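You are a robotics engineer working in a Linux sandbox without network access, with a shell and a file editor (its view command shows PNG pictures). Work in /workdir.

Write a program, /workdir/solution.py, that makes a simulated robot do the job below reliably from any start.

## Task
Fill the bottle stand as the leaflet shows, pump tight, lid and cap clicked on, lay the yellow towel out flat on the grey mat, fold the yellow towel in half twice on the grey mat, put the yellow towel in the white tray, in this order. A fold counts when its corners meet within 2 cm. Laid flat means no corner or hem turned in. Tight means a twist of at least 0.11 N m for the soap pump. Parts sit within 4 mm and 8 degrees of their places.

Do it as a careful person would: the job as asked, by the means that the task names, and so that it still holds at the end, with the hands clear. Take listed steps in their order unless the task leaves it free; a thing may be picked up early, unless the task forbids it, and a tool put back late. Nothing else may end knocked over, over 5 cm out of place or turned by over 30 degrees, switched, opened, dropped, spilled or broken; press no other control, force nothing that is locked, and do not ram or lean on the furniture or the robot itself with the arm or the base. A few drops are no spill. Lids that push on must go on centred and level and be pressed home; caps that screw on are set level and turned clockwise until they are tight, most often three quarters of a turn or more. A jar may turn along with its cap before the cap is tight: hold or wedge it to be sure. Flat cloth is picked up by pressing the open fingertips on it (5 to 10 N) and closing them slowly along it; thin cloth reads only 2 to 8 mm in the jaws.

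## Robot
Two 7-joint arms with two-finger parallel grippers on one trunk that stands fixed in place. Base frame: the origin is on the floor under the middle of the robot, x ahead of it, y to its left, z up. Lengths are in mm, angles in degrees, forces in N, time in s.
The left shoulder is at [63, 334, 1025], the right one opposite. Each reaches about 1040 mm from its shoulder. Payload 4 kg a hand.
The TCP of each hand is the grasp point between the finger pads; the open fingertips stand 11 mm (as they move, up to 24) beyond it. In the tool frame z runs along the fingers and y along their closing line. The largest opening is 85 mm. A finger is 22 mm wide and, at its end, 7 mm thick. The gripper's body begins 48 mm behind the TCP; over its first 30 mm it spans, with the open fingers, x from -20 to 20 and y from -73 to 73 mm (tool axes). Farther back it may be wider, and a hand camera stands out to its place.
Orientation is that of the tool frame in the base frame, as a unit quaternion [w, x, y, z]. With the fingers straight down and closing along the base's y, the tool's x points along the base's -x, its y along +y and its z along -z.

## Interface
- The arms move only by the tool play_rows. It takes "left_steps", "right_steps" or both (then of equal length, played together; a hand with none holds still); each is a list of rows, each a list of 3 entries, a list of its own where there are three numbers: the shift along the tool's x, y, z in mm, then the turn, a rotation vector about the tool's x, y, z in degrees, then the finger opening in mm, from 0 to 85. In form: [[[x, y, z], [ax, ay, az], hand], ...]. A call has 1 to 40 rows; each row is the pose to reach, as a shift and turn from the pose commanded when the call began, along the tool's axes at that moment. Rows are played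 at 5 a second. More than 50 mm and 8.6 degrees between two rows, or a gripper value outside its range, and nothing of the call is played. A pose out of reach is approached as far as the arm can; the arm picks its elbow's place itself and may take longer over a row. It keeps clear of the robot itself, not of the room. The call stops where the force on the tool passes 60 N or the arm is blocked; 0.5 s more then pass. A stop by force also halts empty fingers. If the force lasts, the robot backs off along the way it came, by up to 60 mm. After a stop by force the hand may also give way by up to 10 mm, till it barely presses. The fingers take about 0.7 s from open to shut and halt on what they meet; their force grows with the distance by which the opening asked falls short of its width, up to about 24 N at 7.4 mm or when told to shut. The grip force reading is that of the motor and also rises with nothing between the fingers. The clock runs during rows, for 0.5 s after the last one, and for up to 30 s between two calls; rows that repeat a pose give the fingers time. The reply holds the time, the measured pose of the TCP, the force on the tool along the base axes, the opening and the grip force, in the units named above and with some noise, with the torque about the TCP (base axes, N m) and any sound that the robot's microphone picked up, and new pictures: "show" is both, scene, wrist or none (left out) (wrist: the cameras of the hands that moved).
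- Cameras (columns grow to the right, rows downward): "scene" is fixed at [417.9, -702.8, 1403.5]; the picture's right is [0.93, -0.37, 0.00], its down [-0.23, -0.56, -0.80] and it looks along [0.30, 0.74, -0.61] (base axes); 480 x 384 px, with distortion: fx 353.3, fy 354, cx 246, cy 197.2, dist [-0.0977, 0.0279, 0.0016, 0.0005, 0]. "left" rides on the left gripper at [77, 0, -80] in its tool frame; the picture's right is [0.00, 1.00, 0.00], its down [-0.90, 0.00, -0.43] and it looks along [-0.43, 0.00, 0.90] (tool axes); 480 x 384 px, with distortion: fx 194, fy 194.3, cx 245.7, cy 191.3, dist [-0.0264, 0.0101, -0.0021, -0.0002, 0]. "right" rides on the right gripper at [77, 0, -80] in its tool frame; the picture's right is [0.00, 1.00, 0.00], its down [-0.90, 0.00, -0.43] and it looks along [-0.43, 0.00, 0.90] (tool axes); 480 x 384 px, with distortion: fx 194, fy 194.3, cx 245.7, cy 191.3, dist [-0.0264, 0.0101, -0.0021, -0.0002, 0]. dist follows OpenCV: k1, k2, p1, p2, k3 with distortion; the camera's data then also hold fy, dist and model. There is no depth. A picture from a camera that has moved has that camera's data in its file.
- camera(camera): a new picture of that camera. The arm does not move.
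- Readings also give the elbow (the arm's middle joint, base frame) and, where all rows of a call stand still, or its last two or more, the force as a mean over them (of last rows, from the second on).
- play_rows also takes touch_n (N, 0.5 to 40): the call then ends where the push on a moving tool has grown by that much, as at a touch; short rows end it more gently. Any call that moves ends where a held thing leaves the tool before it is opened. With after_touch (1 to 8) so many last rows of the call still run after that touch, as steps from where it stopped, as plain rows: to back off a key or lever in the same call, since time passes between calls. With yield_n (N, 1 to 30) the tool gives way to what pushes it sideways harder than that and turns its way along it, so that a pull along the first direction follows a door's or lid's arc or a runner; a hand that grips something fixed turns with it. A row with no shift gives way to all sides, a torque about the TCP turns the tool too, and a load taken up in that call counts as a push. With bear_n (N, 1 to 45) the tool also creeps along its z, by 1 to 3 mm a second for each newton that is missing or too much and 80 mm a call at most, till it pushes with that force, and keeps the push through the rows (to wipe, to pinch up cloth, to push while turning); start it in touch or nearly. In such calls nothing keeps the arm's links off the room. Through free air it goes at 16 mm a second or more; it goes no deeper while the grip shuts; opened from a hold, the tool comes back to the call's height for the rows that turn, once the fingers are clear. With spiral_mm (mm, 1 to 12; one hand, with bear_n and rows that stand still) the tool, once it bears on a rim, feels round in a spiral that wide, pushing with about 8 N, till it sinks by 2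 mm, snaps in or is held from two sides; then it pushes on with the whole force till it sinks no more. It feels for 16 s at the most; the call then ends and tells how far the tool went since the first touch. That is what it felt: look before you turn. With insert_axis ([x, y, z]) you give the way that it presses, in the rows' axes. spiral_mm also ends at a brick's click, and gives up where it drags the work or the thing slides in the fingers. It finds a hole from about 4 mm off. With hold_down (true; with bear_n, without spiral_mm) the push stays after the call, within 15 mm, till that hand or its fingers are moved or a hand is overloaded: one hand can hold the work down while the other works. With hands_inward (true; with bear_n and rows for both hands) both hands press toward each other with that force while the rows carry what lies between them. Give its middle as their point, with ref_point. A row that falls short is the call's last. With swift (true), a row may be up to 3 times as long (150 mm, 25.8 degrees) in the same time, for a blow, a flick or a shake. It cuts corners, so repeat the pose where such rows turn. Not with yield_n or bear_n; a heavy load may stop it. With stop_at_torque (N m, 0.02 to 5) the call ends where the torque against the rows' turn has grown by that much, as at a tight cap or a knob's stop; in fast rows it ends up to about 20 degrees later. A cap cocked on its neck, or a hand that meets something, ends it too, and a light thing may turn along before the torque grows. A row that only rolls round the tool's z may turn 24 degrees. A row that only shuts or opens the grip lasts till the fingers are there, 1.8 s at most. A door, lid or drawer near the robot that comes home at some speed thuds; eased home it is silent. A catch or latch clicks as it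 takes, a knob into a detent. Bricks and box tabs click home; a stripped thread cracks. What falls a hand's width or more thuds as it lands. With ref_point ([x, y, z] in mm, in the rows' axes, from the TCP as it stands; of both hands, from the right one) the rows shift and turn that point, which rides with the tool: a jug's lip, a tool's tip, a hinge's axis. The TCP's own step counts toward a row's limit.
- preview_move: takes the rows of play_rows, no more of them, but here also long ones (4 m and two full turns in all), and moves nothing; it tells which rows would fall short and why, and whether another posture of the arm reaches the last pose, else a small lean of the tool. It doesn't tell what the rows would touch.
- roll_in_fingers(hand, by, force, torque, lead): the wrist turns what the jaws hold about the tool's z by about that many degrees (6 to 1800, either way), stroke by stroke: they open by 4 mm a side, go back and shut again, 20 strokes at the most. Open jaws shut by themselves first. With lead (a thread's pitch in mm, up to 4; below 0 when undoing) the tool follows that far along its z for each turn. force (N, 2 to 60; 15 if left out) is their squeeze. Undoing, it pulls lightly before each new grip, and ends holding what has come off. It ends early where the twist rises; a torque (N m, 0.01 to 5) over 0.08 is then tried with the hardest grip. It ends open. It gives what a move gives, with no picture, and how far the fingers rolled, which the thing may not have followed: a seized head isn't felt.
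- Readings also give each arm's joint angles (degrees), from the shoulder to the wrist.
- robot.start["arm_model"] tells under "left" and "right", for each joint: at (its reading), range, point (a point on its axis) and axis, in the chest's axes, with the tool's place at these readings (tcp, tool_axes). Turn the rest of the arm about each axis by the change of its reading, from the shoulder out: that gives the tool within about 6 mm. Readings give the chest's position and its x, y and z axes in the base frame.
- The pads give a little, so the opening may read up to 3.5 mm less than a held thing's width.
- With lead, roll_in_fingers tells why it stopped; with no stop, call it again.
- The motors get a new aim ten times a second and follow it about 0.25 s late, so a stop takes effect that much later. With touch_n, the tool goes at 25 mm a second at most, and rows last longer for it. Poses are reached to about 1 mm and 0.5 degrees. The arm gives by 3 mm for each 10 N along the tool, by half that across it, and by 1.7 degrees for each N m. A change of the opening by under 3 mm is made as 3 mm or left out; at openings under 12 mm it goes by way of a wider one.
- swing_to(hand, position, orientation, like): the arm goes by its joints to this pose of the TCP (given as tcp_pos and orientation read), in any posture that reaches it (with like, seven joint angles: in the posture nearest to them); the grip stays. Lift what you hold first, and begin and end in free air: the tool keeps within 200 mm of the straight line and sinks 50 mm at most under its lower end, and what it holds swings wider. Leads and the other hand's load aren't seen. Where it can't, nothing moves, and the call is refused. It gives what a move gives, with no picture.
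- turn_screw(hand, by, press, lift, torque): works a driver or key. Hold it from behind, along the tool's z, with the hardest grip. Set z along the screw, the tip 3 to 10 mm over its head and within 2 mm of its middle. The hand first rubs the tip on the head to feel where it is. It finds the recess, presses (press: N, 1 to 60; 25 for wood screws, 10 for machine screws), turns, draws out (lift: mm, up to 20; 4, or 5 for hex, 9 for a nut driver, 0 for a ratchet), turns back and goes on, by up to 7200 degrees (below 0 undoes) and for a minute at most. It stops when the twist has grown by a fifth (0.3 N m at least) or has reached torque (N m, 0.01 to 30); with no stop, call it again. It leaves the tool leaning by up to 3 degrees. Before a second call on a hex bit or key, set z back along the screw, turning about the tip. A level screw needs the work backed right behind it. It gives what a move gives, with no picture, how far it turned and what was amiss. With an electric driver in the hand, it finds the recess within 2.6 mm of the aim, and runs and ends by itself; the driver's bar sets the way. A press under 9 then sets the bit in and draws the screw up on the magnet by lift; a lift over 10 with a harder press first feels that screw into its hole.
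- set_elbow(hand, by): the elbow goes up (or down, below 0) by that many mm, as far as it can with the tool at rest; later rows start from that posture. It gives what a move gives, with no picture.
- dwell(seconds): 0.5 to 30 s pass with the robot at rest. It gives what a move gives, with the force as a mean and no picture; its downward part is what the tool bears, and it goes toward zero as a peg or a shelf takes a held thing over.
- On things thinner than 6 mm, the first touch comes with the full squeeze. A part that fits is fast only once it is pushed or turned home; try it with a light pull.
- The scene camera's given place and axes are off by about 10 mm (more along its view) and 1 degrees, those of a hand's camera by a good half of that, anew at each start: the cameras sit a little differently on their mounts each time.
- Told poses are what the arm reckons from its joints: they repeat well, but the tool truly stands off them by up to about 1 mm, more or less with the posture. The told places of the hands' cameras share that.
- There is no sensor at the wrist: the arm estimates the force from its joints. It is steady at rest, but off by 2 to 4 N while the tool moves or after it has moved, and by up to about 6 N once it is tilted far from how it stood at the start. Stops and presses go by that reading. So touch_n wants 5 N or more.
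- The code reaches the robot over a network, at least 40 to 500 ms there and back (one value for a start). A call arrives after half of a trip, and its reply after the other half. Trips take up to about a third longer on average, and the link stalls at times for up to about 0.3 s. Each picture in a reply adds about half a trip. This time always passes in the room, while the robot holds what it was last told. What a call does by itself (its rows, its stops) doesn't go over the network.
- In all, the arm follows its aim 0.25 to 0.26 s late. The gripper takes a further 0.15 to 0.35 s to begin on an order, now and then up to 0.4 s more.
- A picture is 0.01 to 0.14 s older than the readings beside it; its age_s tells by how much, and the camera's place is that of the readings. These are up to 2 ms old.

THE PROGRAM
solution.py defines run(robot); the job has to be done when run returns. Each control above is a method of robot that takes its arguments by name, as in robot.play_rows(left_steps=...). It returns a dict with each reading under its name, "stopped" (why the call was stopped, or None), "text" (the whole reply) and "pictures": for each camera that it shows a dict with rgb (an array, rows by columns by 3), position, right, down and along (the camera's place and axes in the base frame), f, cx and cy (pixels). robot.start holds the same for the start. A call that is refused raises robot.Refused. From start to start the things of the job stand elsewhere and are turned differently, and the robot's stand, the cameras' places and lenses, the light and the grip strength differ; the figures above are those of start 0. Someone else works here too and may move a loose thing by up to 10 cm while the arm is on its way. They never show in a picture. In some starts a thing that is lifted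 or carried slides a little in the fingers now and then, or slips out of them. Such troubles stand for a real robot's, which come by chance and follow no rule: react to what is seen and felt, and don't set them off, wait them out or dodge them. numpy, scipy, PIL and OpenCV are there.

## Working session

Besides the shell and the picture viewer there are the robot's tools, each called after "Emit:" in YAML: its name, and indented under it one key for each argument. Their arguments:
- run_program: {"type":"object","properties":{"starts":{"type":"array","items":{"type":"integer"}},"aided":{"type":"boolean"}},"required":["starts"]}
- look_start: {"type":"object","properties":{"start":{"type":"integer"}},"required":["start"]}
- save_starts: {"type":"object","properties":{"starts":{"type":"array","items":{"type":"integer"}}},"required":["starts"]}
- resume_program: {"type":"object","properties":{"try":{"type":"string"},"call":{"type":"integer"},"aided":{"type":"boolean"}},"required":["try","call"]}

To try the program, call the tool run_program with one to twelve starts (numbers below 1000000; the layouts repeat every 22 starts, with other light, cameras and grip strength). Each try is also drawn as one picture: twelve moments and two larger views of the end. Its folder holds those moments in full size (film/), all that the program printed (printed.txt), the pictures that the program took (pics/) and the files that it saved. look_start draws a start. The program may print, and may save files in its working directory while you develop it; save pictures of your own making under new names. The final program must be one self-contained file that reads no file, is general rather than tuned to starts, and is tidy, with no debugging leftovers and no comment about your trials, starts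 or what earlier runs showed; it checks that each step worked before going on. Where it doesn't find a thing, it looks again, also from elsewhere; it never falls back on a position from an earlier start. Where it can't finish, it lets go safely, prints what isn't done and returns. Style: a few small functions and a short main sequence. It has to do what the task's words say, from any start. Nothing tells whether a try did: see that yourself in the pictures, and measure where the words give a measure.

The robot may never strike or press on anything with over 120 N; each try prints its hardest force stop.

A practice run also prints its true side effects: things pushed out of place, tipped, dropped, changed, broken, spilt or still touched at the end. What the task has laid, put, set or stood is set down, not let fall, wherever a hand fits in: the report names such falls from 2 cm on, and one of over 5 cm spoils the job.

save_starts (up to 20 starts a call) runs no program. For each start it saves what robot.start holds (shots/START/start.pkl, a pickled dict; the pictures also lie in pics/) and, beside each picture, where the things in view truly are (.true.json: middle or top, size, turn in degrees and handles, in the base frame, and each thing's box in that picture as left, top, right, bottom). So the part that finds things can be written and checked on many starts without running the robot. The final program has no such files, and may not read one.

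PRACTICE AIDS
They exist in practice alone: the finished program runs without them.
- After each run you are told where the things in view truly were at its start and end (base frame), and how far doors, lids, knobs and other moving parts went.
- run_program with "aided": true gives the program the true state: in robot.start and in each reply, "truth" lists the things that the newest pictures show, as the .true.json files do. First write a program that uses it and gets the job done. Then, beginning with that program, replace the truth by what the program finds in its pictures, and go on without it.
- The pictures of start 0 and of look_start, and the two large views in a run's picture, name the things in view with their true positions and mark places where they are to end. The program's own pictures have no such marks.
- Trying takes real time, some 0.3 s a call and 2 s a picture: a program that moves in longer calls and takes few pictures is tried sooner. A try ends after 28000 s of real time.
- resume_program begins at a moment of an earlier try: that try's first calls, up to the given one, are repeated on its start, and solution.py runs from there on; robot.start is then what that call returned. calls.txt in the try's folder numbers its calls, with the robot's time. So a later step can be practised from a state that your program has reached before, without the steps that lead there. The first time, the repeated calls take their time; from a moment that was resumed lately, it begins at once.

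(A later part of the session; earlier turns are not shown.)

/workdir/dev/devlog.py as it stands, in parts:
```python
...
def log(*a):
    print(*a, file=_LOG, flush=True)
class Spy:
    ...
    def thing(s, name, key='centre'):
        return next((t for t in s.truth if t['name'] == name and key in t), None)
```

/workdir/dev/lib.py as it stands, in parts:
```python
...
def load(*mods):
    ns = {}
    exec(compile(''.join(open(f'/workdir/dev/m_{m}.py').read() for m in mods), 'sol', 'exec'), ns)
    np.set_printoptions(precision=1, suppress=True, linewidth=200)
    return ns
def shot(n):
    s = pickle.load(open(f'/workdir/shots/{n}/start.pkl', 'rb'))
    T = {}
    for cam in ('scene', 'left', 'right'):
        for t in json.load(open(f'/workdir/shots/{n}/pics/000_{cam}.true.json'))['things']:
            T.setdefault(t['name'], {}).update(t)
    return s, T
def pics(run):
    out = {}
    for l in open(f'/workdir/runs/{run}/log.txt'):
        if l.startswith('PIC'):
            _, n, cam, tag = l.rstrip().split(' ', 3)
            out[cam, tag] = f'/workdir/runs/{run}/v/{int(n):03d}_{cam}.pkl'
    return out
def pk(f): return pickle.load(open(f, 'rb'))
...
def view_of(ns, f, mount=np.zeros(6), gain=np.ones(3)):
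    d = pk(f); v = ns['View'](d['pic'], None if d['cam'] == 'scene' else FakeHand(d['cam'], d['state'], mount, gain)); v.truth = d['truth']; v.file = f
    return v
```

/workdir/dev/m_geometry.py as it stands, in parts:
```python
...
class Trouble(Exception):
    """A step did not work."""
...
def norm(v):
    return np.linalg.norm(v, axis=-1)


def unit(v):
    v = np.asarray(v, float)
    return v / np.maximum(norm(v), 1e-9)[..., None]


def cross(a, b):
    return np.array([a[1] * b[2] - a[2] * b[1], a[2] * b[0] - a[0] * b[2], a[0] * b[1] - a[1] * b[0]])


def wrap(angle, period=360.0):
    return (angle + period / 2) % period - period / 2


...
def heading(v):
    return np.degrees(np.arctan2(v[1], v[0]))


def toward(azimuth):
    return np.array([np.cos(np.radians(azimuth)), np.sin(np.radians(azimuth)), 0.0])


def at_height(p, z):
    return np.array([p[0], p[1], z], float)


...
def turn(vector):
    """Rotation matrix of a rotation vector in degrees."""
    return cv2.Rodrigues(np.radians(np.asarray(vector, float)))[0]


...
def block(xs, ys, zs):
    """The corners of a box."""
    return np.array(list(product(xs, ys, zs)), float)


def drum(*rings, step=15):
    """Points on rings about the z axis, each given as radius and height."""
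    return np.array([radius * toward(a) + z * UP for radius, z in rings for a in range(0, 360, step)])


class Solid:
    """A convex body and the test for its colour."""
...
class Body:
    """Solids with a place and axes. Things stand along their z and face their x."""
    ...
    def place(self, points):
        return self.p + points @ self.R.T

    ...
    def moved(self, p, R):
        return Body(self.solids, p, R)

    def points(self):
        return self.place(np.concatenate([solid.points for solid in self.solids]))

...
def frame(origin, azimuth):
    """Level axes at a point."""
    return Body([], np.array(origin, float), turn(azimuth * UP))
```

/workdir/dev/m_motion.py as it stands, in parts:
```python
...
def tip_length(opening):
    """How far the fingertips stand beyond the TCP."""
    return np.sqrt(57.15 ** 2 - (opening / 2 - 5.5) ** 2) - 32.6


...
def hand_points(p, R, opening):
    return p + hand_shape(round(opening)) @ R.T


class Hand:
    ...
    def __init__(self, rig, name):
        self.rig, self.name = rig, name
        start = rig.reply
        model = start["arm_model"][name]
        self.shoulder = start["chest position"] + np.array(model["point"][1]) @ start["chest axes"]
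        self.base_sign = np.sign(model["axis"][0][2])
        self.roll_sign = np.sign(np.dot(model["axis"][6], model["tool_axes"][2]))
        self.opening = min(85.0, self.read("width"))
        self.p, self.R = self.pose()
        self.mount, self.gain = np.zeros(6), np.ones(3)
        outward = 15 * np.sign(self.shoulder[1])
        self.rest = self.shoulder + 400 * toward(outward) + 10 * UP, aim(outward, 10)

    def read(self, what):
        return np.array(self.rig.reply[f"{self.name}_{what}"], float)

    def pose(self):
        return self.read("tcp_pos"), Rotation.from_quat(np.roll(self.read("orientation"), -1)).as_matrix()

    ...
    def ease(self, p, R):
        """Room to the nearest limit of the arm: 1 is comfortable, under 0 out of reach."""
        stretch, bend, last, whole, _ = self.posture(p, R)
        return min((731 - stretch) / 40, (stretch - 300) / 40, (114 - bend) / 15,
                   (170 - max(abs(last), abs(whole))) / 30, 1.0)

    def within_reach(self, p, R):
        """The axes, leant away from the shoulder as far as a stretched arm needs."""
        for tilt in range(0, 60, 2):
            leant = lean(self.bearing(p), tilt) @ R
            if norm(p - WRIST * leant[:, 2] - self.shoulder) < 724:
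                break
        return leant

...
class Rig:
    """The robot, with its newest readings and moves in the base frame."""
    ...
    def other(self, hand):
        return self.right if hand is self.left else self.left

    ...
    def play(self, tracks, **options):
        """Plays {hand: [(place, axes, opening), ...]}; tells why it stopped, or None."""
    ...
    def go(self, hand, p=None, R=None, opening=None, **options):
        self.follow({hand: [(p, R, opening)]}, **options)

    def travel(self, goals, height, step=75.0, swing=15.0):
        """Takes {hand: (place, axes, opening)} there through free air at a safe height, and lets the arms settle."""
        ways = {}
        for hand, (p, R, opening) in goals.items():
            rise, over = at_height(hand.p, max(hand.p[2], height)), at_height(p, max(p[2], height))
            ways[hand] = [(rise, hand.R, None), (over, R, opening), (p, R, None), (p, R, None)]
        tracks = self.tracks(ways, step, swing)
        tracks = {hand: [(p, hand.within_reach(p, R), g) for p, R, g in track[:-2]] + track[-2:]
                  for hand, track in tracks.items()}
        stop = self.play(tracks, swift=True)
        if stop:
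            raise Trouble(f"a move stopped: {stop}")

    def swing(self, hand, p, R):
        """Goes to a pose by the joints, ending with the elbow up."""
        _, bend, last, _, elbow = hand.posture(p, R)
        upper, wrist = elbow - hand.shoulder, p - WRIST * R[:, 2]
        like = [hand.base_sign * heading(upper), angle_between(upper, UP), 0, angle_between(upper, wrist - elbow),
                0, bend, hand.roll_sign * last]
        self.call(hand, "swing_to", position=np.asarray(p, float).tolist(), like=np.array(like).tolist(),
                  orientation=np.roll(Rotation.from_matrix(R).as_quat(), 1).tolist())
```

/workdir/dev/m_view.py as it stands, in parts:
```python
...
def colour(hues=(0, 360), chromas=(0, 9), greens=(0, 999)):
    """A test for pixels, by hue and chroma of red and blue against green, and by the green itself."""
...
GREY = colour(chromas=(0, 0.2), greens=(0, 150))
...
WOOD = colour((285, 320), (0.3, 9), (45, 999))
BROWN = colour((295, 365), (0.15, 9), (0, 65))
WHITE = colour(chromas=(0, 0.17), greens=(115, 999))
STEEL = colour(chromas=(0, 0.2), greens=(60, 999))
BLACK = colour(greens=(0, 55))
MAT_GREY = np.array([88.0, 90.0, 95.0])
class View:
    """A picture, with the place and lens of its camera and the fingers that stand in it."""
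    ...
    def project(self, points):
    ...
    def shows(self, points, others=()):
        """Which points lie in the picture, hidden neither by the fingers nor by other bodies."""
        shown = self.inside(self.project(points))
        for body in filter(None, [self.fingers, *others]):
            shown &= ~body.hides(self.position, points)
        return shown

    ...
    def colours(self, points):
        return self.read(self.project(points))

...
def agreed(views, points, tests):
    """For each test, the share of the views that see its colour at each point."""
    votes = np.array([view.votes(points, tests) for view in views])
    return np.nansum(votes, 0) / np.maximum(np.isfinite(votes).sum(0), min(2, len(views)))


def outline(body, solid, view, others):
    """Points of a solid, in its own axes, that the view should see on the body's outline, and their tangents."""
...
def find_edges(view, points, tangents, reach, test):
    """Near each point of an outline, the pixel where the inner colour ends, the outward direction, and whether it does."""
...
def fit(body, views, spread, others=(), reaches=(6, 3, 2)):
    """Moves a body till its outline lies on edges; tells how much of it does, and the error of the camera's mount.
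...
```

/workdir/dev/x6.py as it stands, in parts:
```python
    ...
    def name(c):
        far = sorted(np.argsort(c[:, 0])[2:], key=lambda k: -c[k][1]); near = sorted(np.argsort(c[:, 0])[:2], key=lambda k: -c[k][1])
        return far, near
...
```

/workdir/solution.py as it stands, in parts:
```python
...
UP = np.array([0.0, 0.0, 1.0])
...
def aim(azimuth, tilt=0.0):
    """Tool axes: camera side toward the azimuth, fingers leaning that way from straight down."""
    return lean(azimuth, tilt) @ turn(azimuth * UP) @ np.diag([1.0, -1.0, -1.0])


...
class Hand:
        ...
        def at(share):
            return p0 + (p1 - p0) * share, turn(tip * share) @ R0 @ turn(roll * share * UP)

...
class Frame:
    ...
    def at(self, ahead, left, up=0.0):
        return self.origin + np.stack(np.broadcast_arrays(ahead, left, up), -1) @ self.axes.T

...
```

```bash
cd /workdir; cat > /tmp/dims.py <<'E'
import sys,time; sys.path.insert(0,'/workdir/dev'); sys.path.insert(0,'/workdir/tools')
from lib import *
ns=load('geometry','motion','view'); globals().update(ns)
CAL=pk('/workdir/runs/013_cal.pkl')
def crop(view,c,half,out=300):
    px=view.project(np.array(c,float)); d=np.linalg.norm(view.position-c); h=half/d*194*1.15
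    M=np.array([[out/2/h,0,out/2-px[0]*out/2/h],[0,out/2/h,out/2-px[1]*out/2/h]])
    return cv2.warpAffine(view.rgb[...,::-1].clip(0,255).astype(np.uint8),M,(out,out),flags=cv2.INTER_CUBIC),M
MODELS={
'soap bottle':([26,88,12,103],lambda d:[(block((-d[0],d[0]),(-d[0],d[0]),(0,d[1])),PINK),(drum((d[2],d[1]),(d[2],d[3])),PINK)]),
'freshener jar':([26.5,42,21.5,54],lambda d:[(drum((d[0],0),(d[0],d[1])),GREEN),(drum((d[2],d[1]),(d[2],d[3])),GREEN)]),
'gargle bottle':([20.5,60,14,76,88],lambda d:[(drum((d[0],0),(d[0],d[1]),(11,d[1]+9)),BROWN),(drum((d[2],d[3]),(d[2],d[4])),WHITE)]),
'vented lid':([26.5,26.5,18],lambda d:[(drum((d[0],0),(d[1],d[2])),WHITE)]),
'dosing cap':([17,17,24],lambda d:[(drum((d[0],0),(d[1],d[2])),BLUE)]),
'bottle stand':([36,101,26],lambda d:[(block((-d[0],d[0]),(-d[1],d[1]),(0,d[2])),WOOD)]),
'pump holder':([29.5,4,11,102],lambda d:[(drum((d[0],0),(d[0],d[1])),STEEL),(drum((d[2],4),(d[2],d[3])),STEEL)]),
'soap pump':([3,-78,15.5,20,5.5,33,11,44,34,4.5,34,40,32],lambda d:[(drum((d[0],d[1]),(d[0],0),step=30),WHITE),(drum((d[2],0),(d[2],d[3])),WHITE),(drum((d[4],d[3]),(d[4],d[5]),step=30),WHITE),(drum((d[6],d[5]),(d[6],d[7])),WHITE),(np.r_[block([5],(-d[9],d[9]),(d[10]+2,d[11]+2)),block([d[8]],(-d[9],d[9]),(d[12],d[12]+d[11]-d[10]))],WHITE)]),
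}
RUNS=(('013_start0','left'),('013_start4','left'),('013_start13','left'),('013_start18','right'))
data=[]
for run,cam in RUNS:
    P=pics(run); T=pk(f'/workdir/runs/{run}/T.pkl')
    vs={k[1]:view_of(ns,f,*CAL[run,cam]) for k,f in P.items() if k[0]==cam and not k[1].startswith(('cal','towel','tray'))}
    B={}
    for k,(d,mk) in MODELS.items():
        t=T[k]; p=np.array([*t['centre'][:2],740.]); R=turn((t['yaw']+(90 if k=='bottle stand' else 0))*UP)
        if k=='soap pump':
            if t['tilt']==0: p=np.array([*T['pump holder']['centre'][:2],828.]); R=turn((t['yaw']-90)*UP)
            else: p=None
        B[k]=Body([Solid(*s) for s in mk(d)],p,R)
    b=B['soap pump']; t=T['soap pump']
    best=None
    if b.p is None:
        for y in range(0,360,90):
          for side in (1,-1):
            z=toward(t['yaw']+y); z=unit(z+UP*(0.15 if t['centre'][2]<760 else 0)); x=side*unit(cross(UP,z)); b.R=np.c_[x,cross(z,x),z]; b.p=np.array(t['centre'])-b.R@(9.5,0,-17)
            s=fit(b,list(vs.values()),[5,5,5,8,8,8],[o for o in B.values() if o is not b])[0]
            if best is None or s>best[0]: best=s,b.p,b.R,y,side
    else:
        p=b.p
        for y in range(0,360,90):
            b.p,b.R=p,turn((t['yaw']+y)*UP); s=fit(b,list(vs.values()),[5,5,5,1,1,8],[o for o in B.values() if o is not b and o is not B['pump holder']])[0]
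            if best is None or s>best[0]: best=s,b.p,b.R,y
    b.p,b.R=best[1:3]; print(run,'pump',best[0],best[3:],b.p,'z',np.round(b.R[:,2],2).tolist(),'x',np.round(b.R[:,0],2).tolist())
    data.append((vs,B,T))
for k,(d,mk) in MODELS.items():
    d=np.array(d,float)
    for it in range(3):
        rows=[];rhs=[]
        for vs,B,T in data:
            b=B[k]; b.solids=[Solid(*s) for s in mk(d)]; oth=[o for o in B.values() if o is not b]
            s=fit(b,list(vs.values()),[5,5,5,8,8,8] if k=='soap pump' else [5,5,.01,.01,.01,8],oth,(3,2))[0]
            if it==2: print('   ',k,f'{s:.2f}',b.p[:2]-T[k]['centre'][:2],f"{wrap(heading(b.R[:,0])-T[k]['yaw'],90):.1f}")
            for v in vs.values():
                for i,so in enumerate(b.solids):
                    pts,tan=outline(b,so,v,oth)
                    if not len(pts): continue
                    px,out,good=find_edges(v,b.place(pts),tan@b.R.T,2,so.colour)
                    gap=((px-v.project(b.place(pts)))*out).sum(1)
                    # derivative through the support function
                    def support(dd):
                        q=v.project(b.place(mk(dd)[i][0])); return (out@q.T).max(1)
                    J=np.stack([(support(d+.3*e)-support(d-.3*e))/.6 for e in np.eye(len(d))],1)
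                    g=good&(abs(gap)<1.3); rows.append(J[g]); rhs.append(gap[g])
        J=np.concatenate(rows); r=np.concatenate(rhs); d=d+np.linalg.solve(J.T@J+3*np.eye(len(d)),J.T@r)
    print(k,d)
rows=[]
for vs,B,T in data[1:]:
    row=[]
    for k,tag,half in (('soap pump','soap pump top',70),('pump holder','sur1',70),('gargle bottle','sur1',55),('freshener jar','sur2',45),('soap bottle','soap bottle side',65),('bottle stand','sur5',110)):
        v=vs.get(tag,vs['sur0']); b=B[k]; im,M=crop(v,b.points().mean(0),half,300); oth=[o for o in B.values() if o is not b]
        for so in b.solids:
            pts,tan=outline(b,so,v,oth)
            if not len(pts): continue
            px,out,good=find_edges(v,b.place(pts),tan@b.R.T,2,so.colour)
            for q,g in zip(v.project(b.place(pts)),good): cv2.circle(im,tuple((M@[*q,1]).round().astype(int).tolist()),1,(0,255,255) if g else (0,0,255),-1)
        row.append(im)
    rows.append(np.hstack(row))
cv2.imwrite('/workdir/viz/a.png',np.vstack(rows))
E
time python3 /tmp/dims.py
```

```text
013_start0 pump 0.6980286738351255 (0, 1) [657.4 446.8 764.3] z [-0.83, -0.55, 0.0] x [0.55, -0.83, -0.11]
013_start4 pump 0.37863372093023256 (0,) [632.1 407.7 827.2] z [0.0, -0.02, 1.0] x [-0.57, -0.82, -0.01]
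013_start13 pump 0.6508379888268156 (270, 1) [648.2 393.8 755. ] z [0.35, 0.94, -0.0] x [-0.91, 0.34, 0.25]
013_start18 pump 0.572139303482587 (270, 1) [ 657.1 -106.8  756. ] z [-0.73, 0.68, 0.0] x [-0.64, -0.7, 0.32]
    soap bottle 0.70 [0.2 1.3] 0.0
    soap bottle 0.69 [ 0.5 -1.1] -0.5
    soap bottle 0.70 [0.7 1.9] 0.5
    soap bottle 0.58 [ 2.6 -0.6] 1.2
soap bottle [ 25.6  88.7  11.6 103.1]
    freshener jar 0.78 [0.8 0.6] -0.8
    freshener jar 0.82 [-0.3 -1.6] -2.0
    freshener jar 0.77 [0.7 2.2] 3.6
    freshener jar 0.72 [ 1.7 -0.9] -3.0
freshener jar [26.8 45.6 21.1 54.5]
    gargle bottle 0.51 [1.4 1.4] 32.8
    gargle bottle 0.50 [ 0.5 -0.7] 20.4
    gargle bottle 0.59 [1.1 0.9] 1.6
    gargle bottle 0.53 [ 2.2 -0.8] 26.4
gargle bottle [20.7 59.2 13.6 75.9 86.9]
    vented lid 0.83 [0.2 1.2] -0.5
    vented lid 0.74 [ 0.4 -0.8] 0.1
    vented lid 0.72 [1.2 1.3] 13.3
    vented lid 0.61 [ 1.5 -0.5] 1.3
vented lid [26.  26.7 17.8]
    dosing cap 0.89 [1.4 0.7] 23.5
    dosing cap 0.94 [ 0.5 -0.7] 26.2
    dosing cap 0.90 [1.2 1.6] 34.9
    dosing cap 0.85 [ 1.9 -1. ] 24.5
dosing cap [16.6 16.4 24.1]
    bottle stand 0.69 [1.4 1.2] 0.2
    bottle stand 0.66 [ 0.7 -1.4] -0.2
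    bottle stand 0.69 [1.4 1.4] 0.0
    bottle stand 0.57 [ 2.3 -1.1] 0.0
bottle stand [ 35.6 100.9  26.2]
    pump holder 0.56 [1.2 1.1] -1.8
    pump holder 0.59 [ 0.4 -1.5] 12.0
    pump holder 0.61 [1.  1.5] 0.9
    pump holder 0.57 [ 2.4 -0.5] 8.9
pump holder [ 28.7   9.1  10.8 102.3]
    soap pump 0.76 [-17.7  -0.2] 7.6
    soap pump 0.56 [ 8.2 -4.5] -12.5
    soap pump 0.77 [15.  13.8] -0.7
    soap pump 0.69 [-5.1 17.5] -0.9
soap pump [  2.4 -76.6  15.6  17.7   4.4  34.2  10.9  43.7  33.7   4.3  36.   40.7  32.2]
real	1m46.198s
user	1m45.771s
sys	0m0.579s
```

View /workdir/viz/a.png

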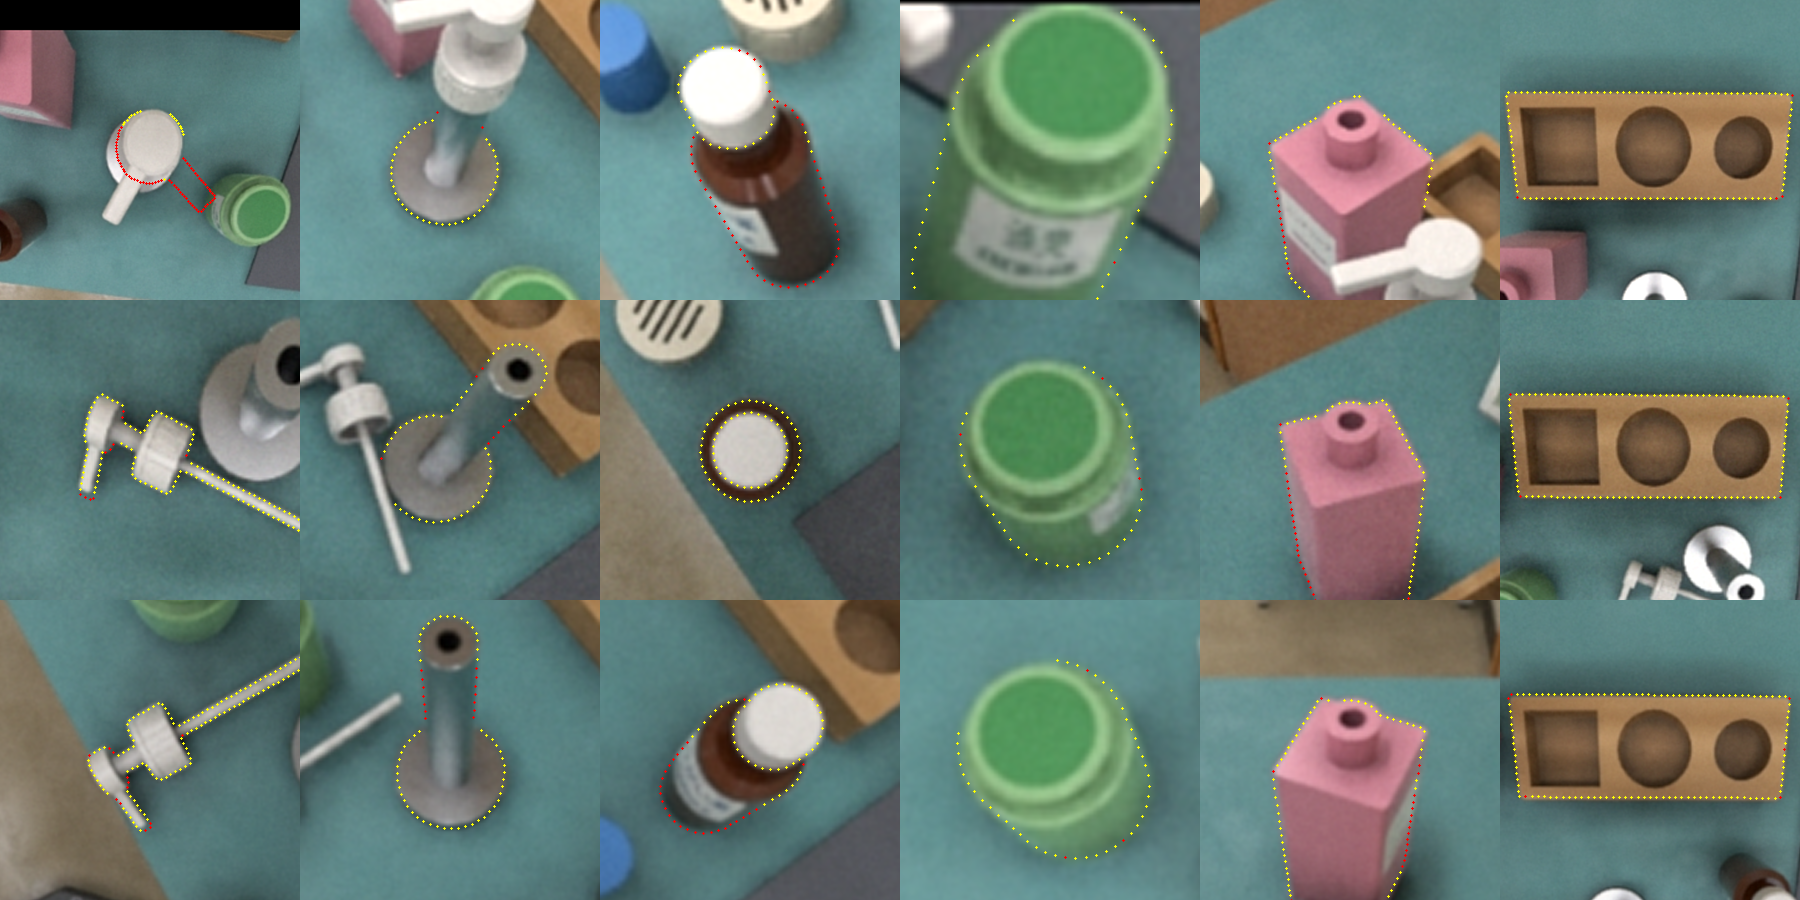

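```bash
cd /workdir; cat > /tmp/pock.py <<'E'
import sys,time; sys.path.insert(0,'/workdir/dev')
from lib import *
ns=load('geometry','motion','view'); globals().update(ns)
CAL=pk('/workdir/runs/013_cal.pkl')
RUNS=(('013_start0','left'),('013_start4','left'),('013_start13','left'),('013_start18','right'))
ims=[];labs=[];lids=[]
for run,cam in RUNS:
    P=pics(run); T=pk(f'/workdir/runs/{run}/T.pkl')
    vs={k[1]:view_of(ns,f,*CAL[run,cam]) for k,f in P.items() if k[0]==cam and not k[1].startswith(('cal','towel','tray'))}
    t=T['bottle stand']; b=Body([Solid(block((-35.8,35.8),(-101,101),(0,26)),WOOD)],np.array([*t['centre'][:2],740.]),turn((t['yaw']+90)*UP))
    fit(b,[vs['sur5']],[5,5,.01,.01,.01,8])
    g=b.at(np.arange(40,-40.1,-.25)[:,None],np.arange(105,-105.1,-.25)[None],26); ims.append(vs['sur5'].colours(g))
    row=[]
    for k,r,so in (('freshener jar',26.6,[Solid(drum((26.6,0),(26.6,45.5)),GREEN),Solid(drum((21.2,45.5),(21.2,54.3)),GREEN)]),('gargle bottle',20.6,[Solid(drum((20.6,0),(20.6,59.5),(11,68.5)),BLACK),Solid(drum((13.7,76),(13.7,87.3)),WHITE)])):
        t=T[k]; b=Body(so,np.array([*t['centre'][:2],740.]),turn(t['yaw']*UP)); fit(b,list(vs.values()),[5,5,.01,.01,.01,.01])
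        az=np.radians(np.arange(-180,180,1.)); z=np.arange(70,0,-.5)[:,None]
        g=b.at(r*np.cos(az)[None],r*np.sin(az)[None],z); n=unit(g-b.at(0,0,z)); acc=0;W=1e-6
        for v in vs.values():
            w=np.clip((unit(v.position-g)*n).sum(-1),0,1)**4*v.shows(g.reshape(-1,3)).reshape(g.shape[:2]); acc=acc+w[...,None]*v.colours(g); W=W+w
        row.append(acc/W[...,None])
    t=T['soap bottle']; b=Body([Solid(block((-26,26),(-26,26),(0,88.5)),PINK)],np.array([*t['centre'][:2],740.]),turn(t['yaw']*UP)); fit(b,list(vs.values()),[5,5,.01,.01,.01,5])
    g=b.at(26,np.arange(-35,35,.5)[None],np.arange(90,0,-90/140)[:,None]); v=max(vs.values(),key=lambda v:unit(v.position-b.p)@b.R[:,0]*v.shows(b.at(26,0,50)[None])[0]); row.append(v.colours(g))
    t=T['vented lid']; b=frame([*t['centre'][:2],758],t['yaw']); row.append(vs['vented lid top'].colours(b.at(np.arange(35,-35,-.5)[:,None],np.arange(35,-35,-.5)[None])))
    labs.append(np.hstack(row))
m=np.mean(ims,0)
np.set_printoptions(precision=2)
for im in ims+[m]:
    r=ndimage.gaussian_filter(im[...,0],2); ys=np.arange(105,-105.1,-.25); xs=np.arange(40,-40.1,-.25)
    def edge(p,c,at): d=abs(np.gradient(p))*(abs(c-at)<3); return c[d.argmax()]
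    p=r[150:170].mean(0); e=[edge(p,ys,a) for a in (94,40,26,-30,-47,-90)]
    o=[]
    for i,h in enumerate((27,27.7,21.7)):
        c=(e[2*i]+e[2*i+1])/2; p=r[:,abs(ys-c)<3].mean(1); a,b_=edge(p,xs,h),edge(p,xs,-h); o.append((c,e[2*i]-e[2*i+1],(a+b_)/2,a-b_))
    print(np.array(o).tolist())
L=np.vstack(labs); m=np.pad(m,((0,0),(0,L.shape[1]-m.shape[1]),(0,0)))
cv2.imwrite('/workdir/viz/a.png',np.vstack([m,L])[...,::-1])
E
time python3 /tmp/pock.py
```

```text
[[65.125, 53.75, -0.25, 53.5], [-3.0, 55.0, -0.25, 55.0], [-69.0, 43.0, -0.25, 43.0]]
[[65.125, 53.75, 0.0, 53.5], [-2.875, 55.75, 0.0, 55.0], [-69.0, 43.0, 0.125, 42.75]]
[[64.875, 53.75, -0.25, 54.0], [-3.125, 55.25, -0.25, 55.5], [-69.125, 43.25, -0.125, 43.25]]
[[65.0, 53.5, 0.125, 53.25], [-3.0, 55.0, 0.0, 55.0], [-69.125, 42.75, 0.0, 43.0]]
[[65.0, 53.5, -0.125, 53.25], [-3.125, 55.25, -0.125, 55.25], [-69.0, 43.0, 0.0, 43.0]][ WARN:0@14.068] global loadsave.cpp:1063 imwrite_ Unsupported depth image for selected encoder is fallbacked to CV_8U.

real	0m14.526s
user	0m22.599s
sys	0m1.053s
```

View /workdir/viz/a.png

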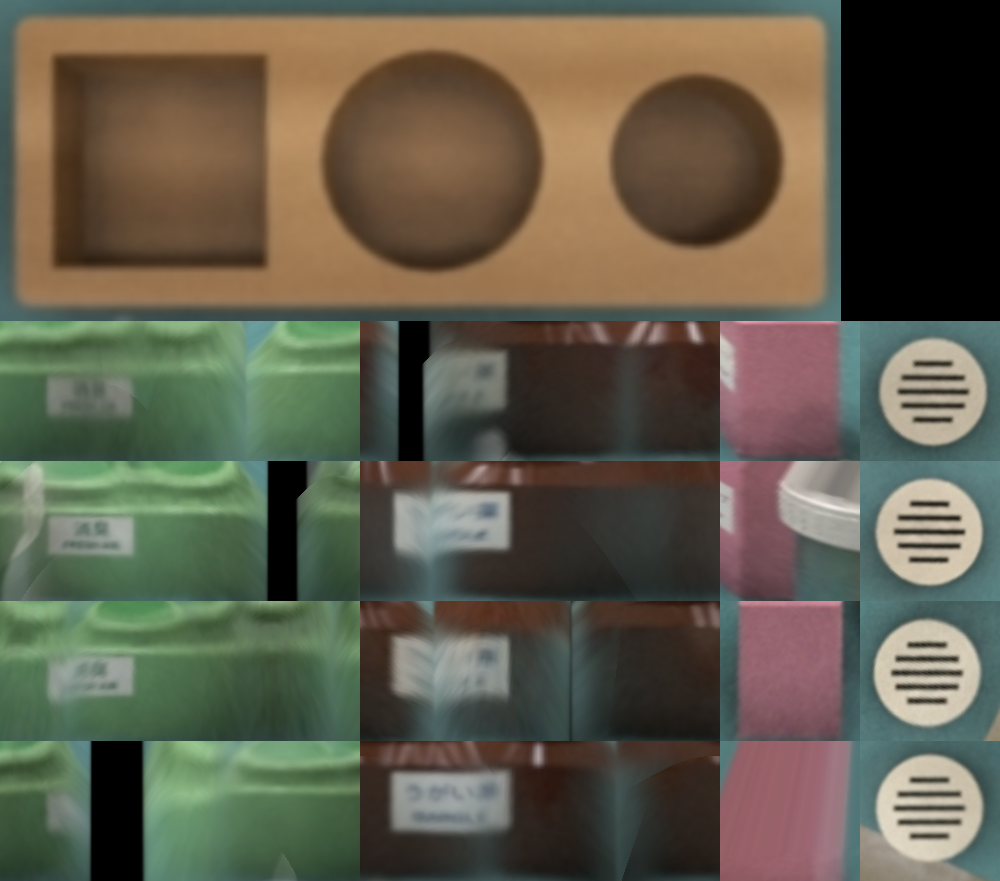

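```bash
cd /workdir
python3 - <<'E'
s=open('/workdir/dev/m_view.py').read()
s=s.replace('''BROWN = colour((295, 365), (0.15, 9), (0, 65))
''','').replace("BLACK = colour(greens=(0, 55))","DARK = colour(greens=(0, 64))")
s+='''

def photograph(hand):
    return View(hand.rig.robot.camera(camera=hand.name)["pictures"][hand.name], hand)


def sight(hand, target, eye, floor):
    """A pose above the floor that has the camera at the eye, or as near to it as the arm allows, and the target in view."""
    bearing, best = hand.bearing(eye), (75, None)
    for pull in range(0, 300, 30):
        place = eye + pull * toward(bearing) * np.sign(450 - norm((eye - hand.shoulder)[:2]))
        for azimuth, tilt in product(bearing + np.arange(-135, 136, 15), range(-10, 55, 6)):
            R = aim(azimuth, tilt)
            p = place - R @ hand.camera
            p[2] += max(0, floor - hand_points(p, R, 85)[:, 2].min())
            right, down, ahead = unit(target - p - R @ hand.camera) @ R @ hand.camera_axes
            cost = (pull / 5 + np.degrees(np.hypot(0.6 * np.arctan2(right, ahead), np.arctan2(down, ahead) + 0.35))
                    + 0.1 * abs(wrap(azimuth - heading(target - eye))) + 0.1 * (p[2] + R[2] @ hand.camera - eye[2]))
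            if cost < best[0] and down < 0.1 and hand.ease(p, R) > 0.25:
                best = cost, (p, R)
        if best[0] < pull / 5 + 6:
            break
    if best[1] is None:
        raise Trouble("no pose to look from")
    return best[1]


def look(hand, target, azimuth, aside, above, floor):
    """A view of the target that looks toward the azimuth from that far aside and above."""
    p, R = sight(hand, target, target - aside * toward(azimuth) + above * UP, floor)
    hand.rig.travel({hand: (p, R, 85)}, floor + 20)
    return photograph(hand)
'''
open('/workdir/dev/m_view.py','w').write(s)
s=open('/workdir/dev/m_motion.py').read()
s=s.replace('''        self.mount, self.gain = np.zeros(6), np.ones(3)
''','''        picture = start["pictures"][name]
        self.camera = (picture["position"] - self.p) @ self.R
        self.camera_axes = self.R.T @ np.array([picture[axis] for axis in ("right", "down", "along")]).T
        self.mount, self.gain = np.zeros(6), np.ones(3)
''')
a=s.index('    def travel('); b=s.index('    def swing(')
s=s[:a]+'''    def travel(self, goals, height):
        """Takes {hand: (place, axes, opening)} there through free air at a safe height, and lets the arms settle."""
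        ways = {}
        for hand, (p, R, opening) in goals.items():
            rise, over = at_height(hand.p, max(hand.p[2], height)), at_height(p, max(p[2], height))
            ways[hand] = [(rise, hand.R, None), (over, R, opening), (p, R, None), (p, R, None)]
        tracks = {hand: [(p, hand.within_reach(p, R), g) for p, R, g in track[:-2]] + track[-2:]
                  for hand, track in self.tracks(ways, 75.0, 15.0).items()}
        stop = self.play(tracks, swift=True)
        if stop:
            raise Trouble(f"a move stopped: {stop}")

    def feel(self, hand, p, force=6.0):
        """Goes toward a place till the tool touches something; tells how far short it stopped."""
        stop = self.play(self.tracks({hand: [(p, None, None)]}, 5.0, 7.0), touch_n=force)
        if stop and "touch" not in stop:
            raise Trouble(f"a move stopped: {stop}")
        return norm(hand.pose()[0] - p)

    def press(self, hand, force, rows=4, **options):
        """Bears straight down; tells the reply's text."""
        self.play({hand: [(hand.p, hand.R, hand.opening)] * rows}, bear_n=force, insert_axis=(-UP @ hand.R).tolist(), **options)
        return self.reply["text"]

'''+s[b:]
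open('/workdir/dev/m_motion.py','w').write(s)
E
grep -h "STOP" runs/*/log.txt | sed 's/.*STOP//' | cut -c1-150 | sed 's/[0-9.]\+/N/g' | sort | uniq -c | sort -rn | head -12
cat > dev/m_things.py <<'E'


# ---------------------------------------------------------------- finding things

TABLE_GUESS, MAT_SIZE, MAT_THICKNESS = 740.0, 380.0, 4.0
HEADROOM = 155.0


class Thing(Body):
    """A body with a name. Grips are heights on its axis, each with the depth in the fingers and the width there."""

    def __init__(self, name, solids, grips=(), label=None, sides=None):
        super().__init__([Solid(*solid) for solid in solids])
        self.name, self.grips, self.label, self.sides = name, grips, label, sides

    def upright(self):
        return self.R[2, 2] > 0.9

    def rests(self, floor, lying=False):
        """The ways in which it may rest on a floor, as axes and height."""
        turns = range(0, 360, 10) if lying else range(0, 360 // self.sides, 6) if self.sides else [0]
        rolls = ([-105, 105] if self.sides == 1 else [0]) if lying else [0]
        ways = [turn(azimuth * UP) @ turn([0, 90 * lying, 0]) @ turn(roll * UP) for azimuth, roll in product(turns, rolls)]
        return [(R, floor - self.moved(np.zeros(3), R).points()[:, 2].min()) for R in ways]


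def spot(thing, views, grid, rests, count=3):
    """The likeliest poses of a thing, judged by its colours on a map at the heights of its solids."""
    pitch = norm(grid[1, 0] - grid[0, 0])
    reach = pitch * np.ceil((norm(thing.moved(np.zeros(3), rests[0][0]).points()[:, :2]).max() + 4 * pitch) / pitch)
    window = frame(np.zeros(3), heading(grid[1, 0] - grid[0, 0])).grid(reach, pitch)
    maps, scores = {}, []
    for R, z in rests:
        body, score = thing.moved(z * UP, R), 0.0
        for solid in thing.solids:
            height = round(body.place(solid.points.mean(0))[2] / 3) * 3
            if (height, solid.colour) not in maps:
                maps[height, solid.colour] = agreed(views, grid * (1, 1, 0) + height * UP, [solid.colour])[0]
            local = body.local(window + height * UP)
            gap = solid.gap(local)
            inside = gap < max(0.0, gap.min() + pitch / 2)
            around = (gap < 4 * pitch) & (np.min([other.gap(local) for other in thing.solids], 0) > 2 * pitch)
            kernel = inside / inside.sum() - 0.7 * around / max(1, around.sum())
            score = score + cv2.filter2D(maps[height, solid.colour], -1, kernel / len(thing.solids), borderType=cv2.BORDER_CONSTANT)
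        scores.append(score)
    best, which, poses = np.max(scores, 0), np.argmax(scores, 0), []
    while len(poses) < count and best.max() > 0.15:
        cell = np.unravel_index(best.argmax(), best.shape)
        R, z = rests[which[cell]]
        poses.append((at_height(grid[cell], z), R))
        best[norm(grid - grid[cell]) < 20] = 0
    return poses


def find(thing, views, grid, rests, others, spread, reaches=(8, 3, 2)):
    """Puts a thing's model where the views show it best; tells how much of its outline they show."""
    best = 0.0, None, thing.R
    for thing.p, thing.R in spot(thing, views, grid, rests):
        seen = fit(thing, views, spread, others, reaches)[0]
        if seen > best[0] and all(other.gap(thing.points().mean(0)) > -2 for other in others):
            best = seen, thing.p, thing.R
        if best[0] > 0.6:
            break
    _, thing.p, thing.R = best
    return best[0]


def face_away(body, period):
    """Of the turns of a model that look alike, takes the one whose x points away from the robot."""
    body.R = turn((heading(body.p) + wrap(heading(body.R[:, 0]) - heading(body.p), period)) * UP)


def find_mat(rig):
    """The grey mat, roughly."""
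    half = MAT_SIZE / 2
    mat = Thing("grey mat", [(block((-half, half), (-half, half), (-MAT_THICKNESS, 0)), GREY)], sides=4)
    views = [View(picture, getattr(rig, name, None)) for name, picture in rig.robot.start["pictures"].items()]
    for hand, side in product(rig.hands, (0, 50, -50)):
        grid = frame((600, 0, 0), 0).grid(1000, 8.0)
        if find(mat, views, grid, mat.rests(TABLE_GUESS), [], [20, 20, 1, 0.01, 0.01, 5], (14, 8)) > 0.05:
            face_away(mat, 90)
            return mat
        views.append(look(hand, at_height(hand.shoulder + 620 * toward(side), TABLE_GUESS), side, 150, 420, TABLE_GUESS + 250))
    raise Trouble("the grey mat is not to be seen")


def calibrate(hand, mat):
    """Finds how a hand's camera sits and tints, and where the mat lies, from the mat's edges and a touch on it."""
    rig, floor, bearing = hand.rig, mat.p[2] + HEADROOM, hand.bearing(mat.p)
    corner = min((mat.at(a, b) for a, b in product((-140, 140), repeat=2)), key=lambda p: norm(p - hand.shoulder))
    views = [look(hand, target, bearing + azimuth, aside, above, floor) for target, azimuth, aside, above in (
        (mat.p, 0, 110, 380), (mat.p, 45, 140, 340), (mat.p, -45, 140, 340), (corner, -100, 20, 270), (corner, 100, 20, 270))]
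    hand.gain = hand.gain * MAT_GREY / np.median([view.colours(mat.grid(120, 30)) for view in views], (0, 1, 2))
    mount = [6, 6, 6, 0.6, 0.6, 0.6]
    seen, hand.mount = fit(mat, views, [20, 20, 10, 0.01, 0.01, 3, *mount], reaches=(20, 8, 3, 2))
    if seen < 0.45:
        raise Trouble("the mat's edges are not to be seen")
    spot_on_mat = (corner + mat.p) / 2 + tip_length(0) * UP
    rig.travel({hand: (spot_on_mat + 16 * UP, aim(hand.bearing(corner)), 0)}, floor)
    rig.feel(hand, spot_on_mat - 16 * UP)
    log('TOUCH', hand.pose()[0][2] - tip_length(0), hand.read('ft_force'), mat.p)
    mat.p = at_height(mat.p, hand.pose()[0][2] - tip_length(0))
    rig.go(hand, spot_on_mat + 40 * UP)
    hand.mount = fit(mat, views, [5, 5, 0.01, 0.01, 0.01, 1, *mount], reaches=(8, 3, 2))[1]
    return views
E
cat > /tmp/t1.py <<'E'
import sys,time; sys.path.insert(0,'/workdir/dev')
from lib import *
ns=load('geometry','motion','view','things'); globals().update(ns)
for n in range(40):
    s,T=shot(n); robot=types.SimpleNamespace(start=s); rig=Rig(robot); t=time.time()
    mat=Thing("grey mat", [(block((-190, 190), (-190, 190), (-4, 0)), GREY)], sides=4)
    views = [View(picture, getattr(rig, name, None)) for name, picture in s["pictures"].items()]
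    seen=find(mat, views, frame((600, 0, 0), 0).grid(1000, 8.0), mat.rests(740), [], [20, 20, 1, 0.01, 0.01, 5], (14, 8))
    m=T['grey mat']
    print(n,f'{seen:.2f}',None if mat.p is None else (mat.p-m['top'],round(wrap(heading(mat.R[:,0])-m['yaw'],90),1)),f'{time.time()-t:.1f}',end=' | ')
E
python3 /tmp/t1.py
```

```text
     10  stopped in row N (right hand): the held thing left the tool; the commanded pose is now the measured one stopped in row N (right hand): the held thing
      6  stopped in row N (right hand): the force on the tool changed by as much as was asked; the commanded pose now lies on the row's line, as far along as 
      3  stopped in row N (left hand): the held thing left the tool; the commanded pose is now the measured one stopped in row N (left hand): the held thing l
      1  stopped in row N (right hand): the held thing left the tool; the commanded pose is now the measured one stops so far: N stopped in row N (right han
      1  stopped in row N (left hand): the arm was blocked; the commanded pose is now the measured one stops so far: N stopped in row N (left hand): the arm w
      1  stopped in row N (left hand): the arm was blocked (hand on the other arm); the commanded pose is now the measured one left hand out of reach, approac
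      1  stopped in row N (left hand): the arm was blocked (hand on something outside); the commanded pose is now the measured one stops so far: N stopped in 
0 0.44 (array([-0.1, -6. , -0.5]), np.float64(-0.3)) 0.6 | 1 0.31 (array([4. , 2.9, 5.3]), np.float64(-0.2)) 0.5 | 2 0.40 (array([ 2.6,  7.7, -3. ]), np.float64(-0.3)) 0.5 | 3 0.41 (array([-1.9, -4.6,  1.4]), np.float64(0.0)) 0.5 | 4 0.23 (array([ 1.2, -9.3,  0.8]), np.float64(0.7)) 0.5 | 5 0.50 (array([ 4. , -1.1, -7.7]), np.float64(-0.1)) 0.5 | 6 0.43 (array([-4.6, -5.7,  6.1]), np.float64(-0.3)) 0.5 | 7 0.38 (array([-4.7, -3.2,  3.7]), np.float64(-0.6)) 0.5 | 8 0.47 (array([  0.3, -22.6,   7.1]), np.float64(-0.3)) 0.5 | 9 0.46 (array([-1. , -1.1, -4. ]), np.float64(-0.0)) 0.5 | 10 0.43 (array([6.2, 0.3, 0.6]), np.float64(-0.8)) 0.5 | 11 0.29 (array([ 6.3, -1.7, -7.5]), np.float64(0.9)) 0.5 | 12 0.33 (array([ -0.4,  -1.9, -10.4]), np.float64(-0.1)) 0.5 | 13 0.42 (array([ -2. , -17.6,  17.3]), np.float64(0.1)) 0.5 | 14 0.43 (array([-0.4,  4.6, -2.2]), np.float64(-0.2)) 0.5 | 15 0.66 (array([  2.3,  -2.3, -11.3]), np.float64(0.0)) 0.3 | 16 0.32 (array([-9. , -0.1, -9.8]), np.float64(0.1)) 0.5 | 17 0.40 (array([10.4,  4.6, 16.1]), np.float64(0.5)) 0.5 | 18 0.34 (array([ 0.7, -7.1,  8. ]), np.float64(-0.7)) 0.5 | 19 0.27 (array([-2.8, -1.3, 18.6]), np.float64(-0.0)) 0.5 | 20 0.45 (array([ 1.9,  1.7, -1. ]), np.float64(0.2)) 0.5 | 21 0.75 (array([-5.7, -1.9,  0.6]), np.float64(0.1)) 0.3 | 22 0.32 (array([ 5.3,  5.5, -3.5]), np.float64(0.5)) 0.5 | 23 0.42 (array([ 2.2, -4.1,  9. ]), np.float64(0.4)) 0.5 | 24 0.49 (array([ 7.5, -1.6, -9. ]), np.float64(0.3)) 0.5 | 25 0.40 (array([-6.2,  0.1,  5.6]), np.float64(0.0)) 0.5 | 26 0.57 (array([-5.4,  5.9,  4.4]), np.float64(0.2)) 0.5 | 27 0.56 (array([ 3.2, -2.9, -8.5]), np.float64(0.1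)) 0.5 | 28 0.52 (array([-1.9, -8.4, -9.7]), np.float64(0.1)) 0.5 | 29 0.37 (array([-1.7, -5.6,  0.6]), np.float64(-0.5)) 0.5 | 30 0.37 (array([-3.3, -8.3, 11.9]), np.float64(0.2)) 0.5 | 31 0.55 (array([-3.8, -8.3, -7.7]), np.float64(-0.3)) 0.5 | 32 0.53 (array([ 1.5, -3.1, -9. ]), np.float64(-0.6)) 0.5 | 33 0.50 (array([-13.6,   0.9,   8. ]), np.float64(0.7)) 0.5 | 34 0.59 (array([-7.2, -2.2, -9.8]), np.float64(0.0)) 0.5 | 35 0.46 (array([-9.5,  6.8,  2.6]), np.float64(0.4)) 0.5 | 36 0.45 (array([-5.2, -0.4, -0.2]), np.float64(0.1)) 0.5 | 37 0.40 (array([-1.2,  1.2,  2.3]), np.float64(-0.5)) 0.5 | 38 0.61 (array([ 1.7, -3. , -1.4]), np.float64(0.5)) 0.5 | 39 0.27 (array([ 7.5, -8.9, -8.9]), np.float64(-0.3)) 0.5 | 
```

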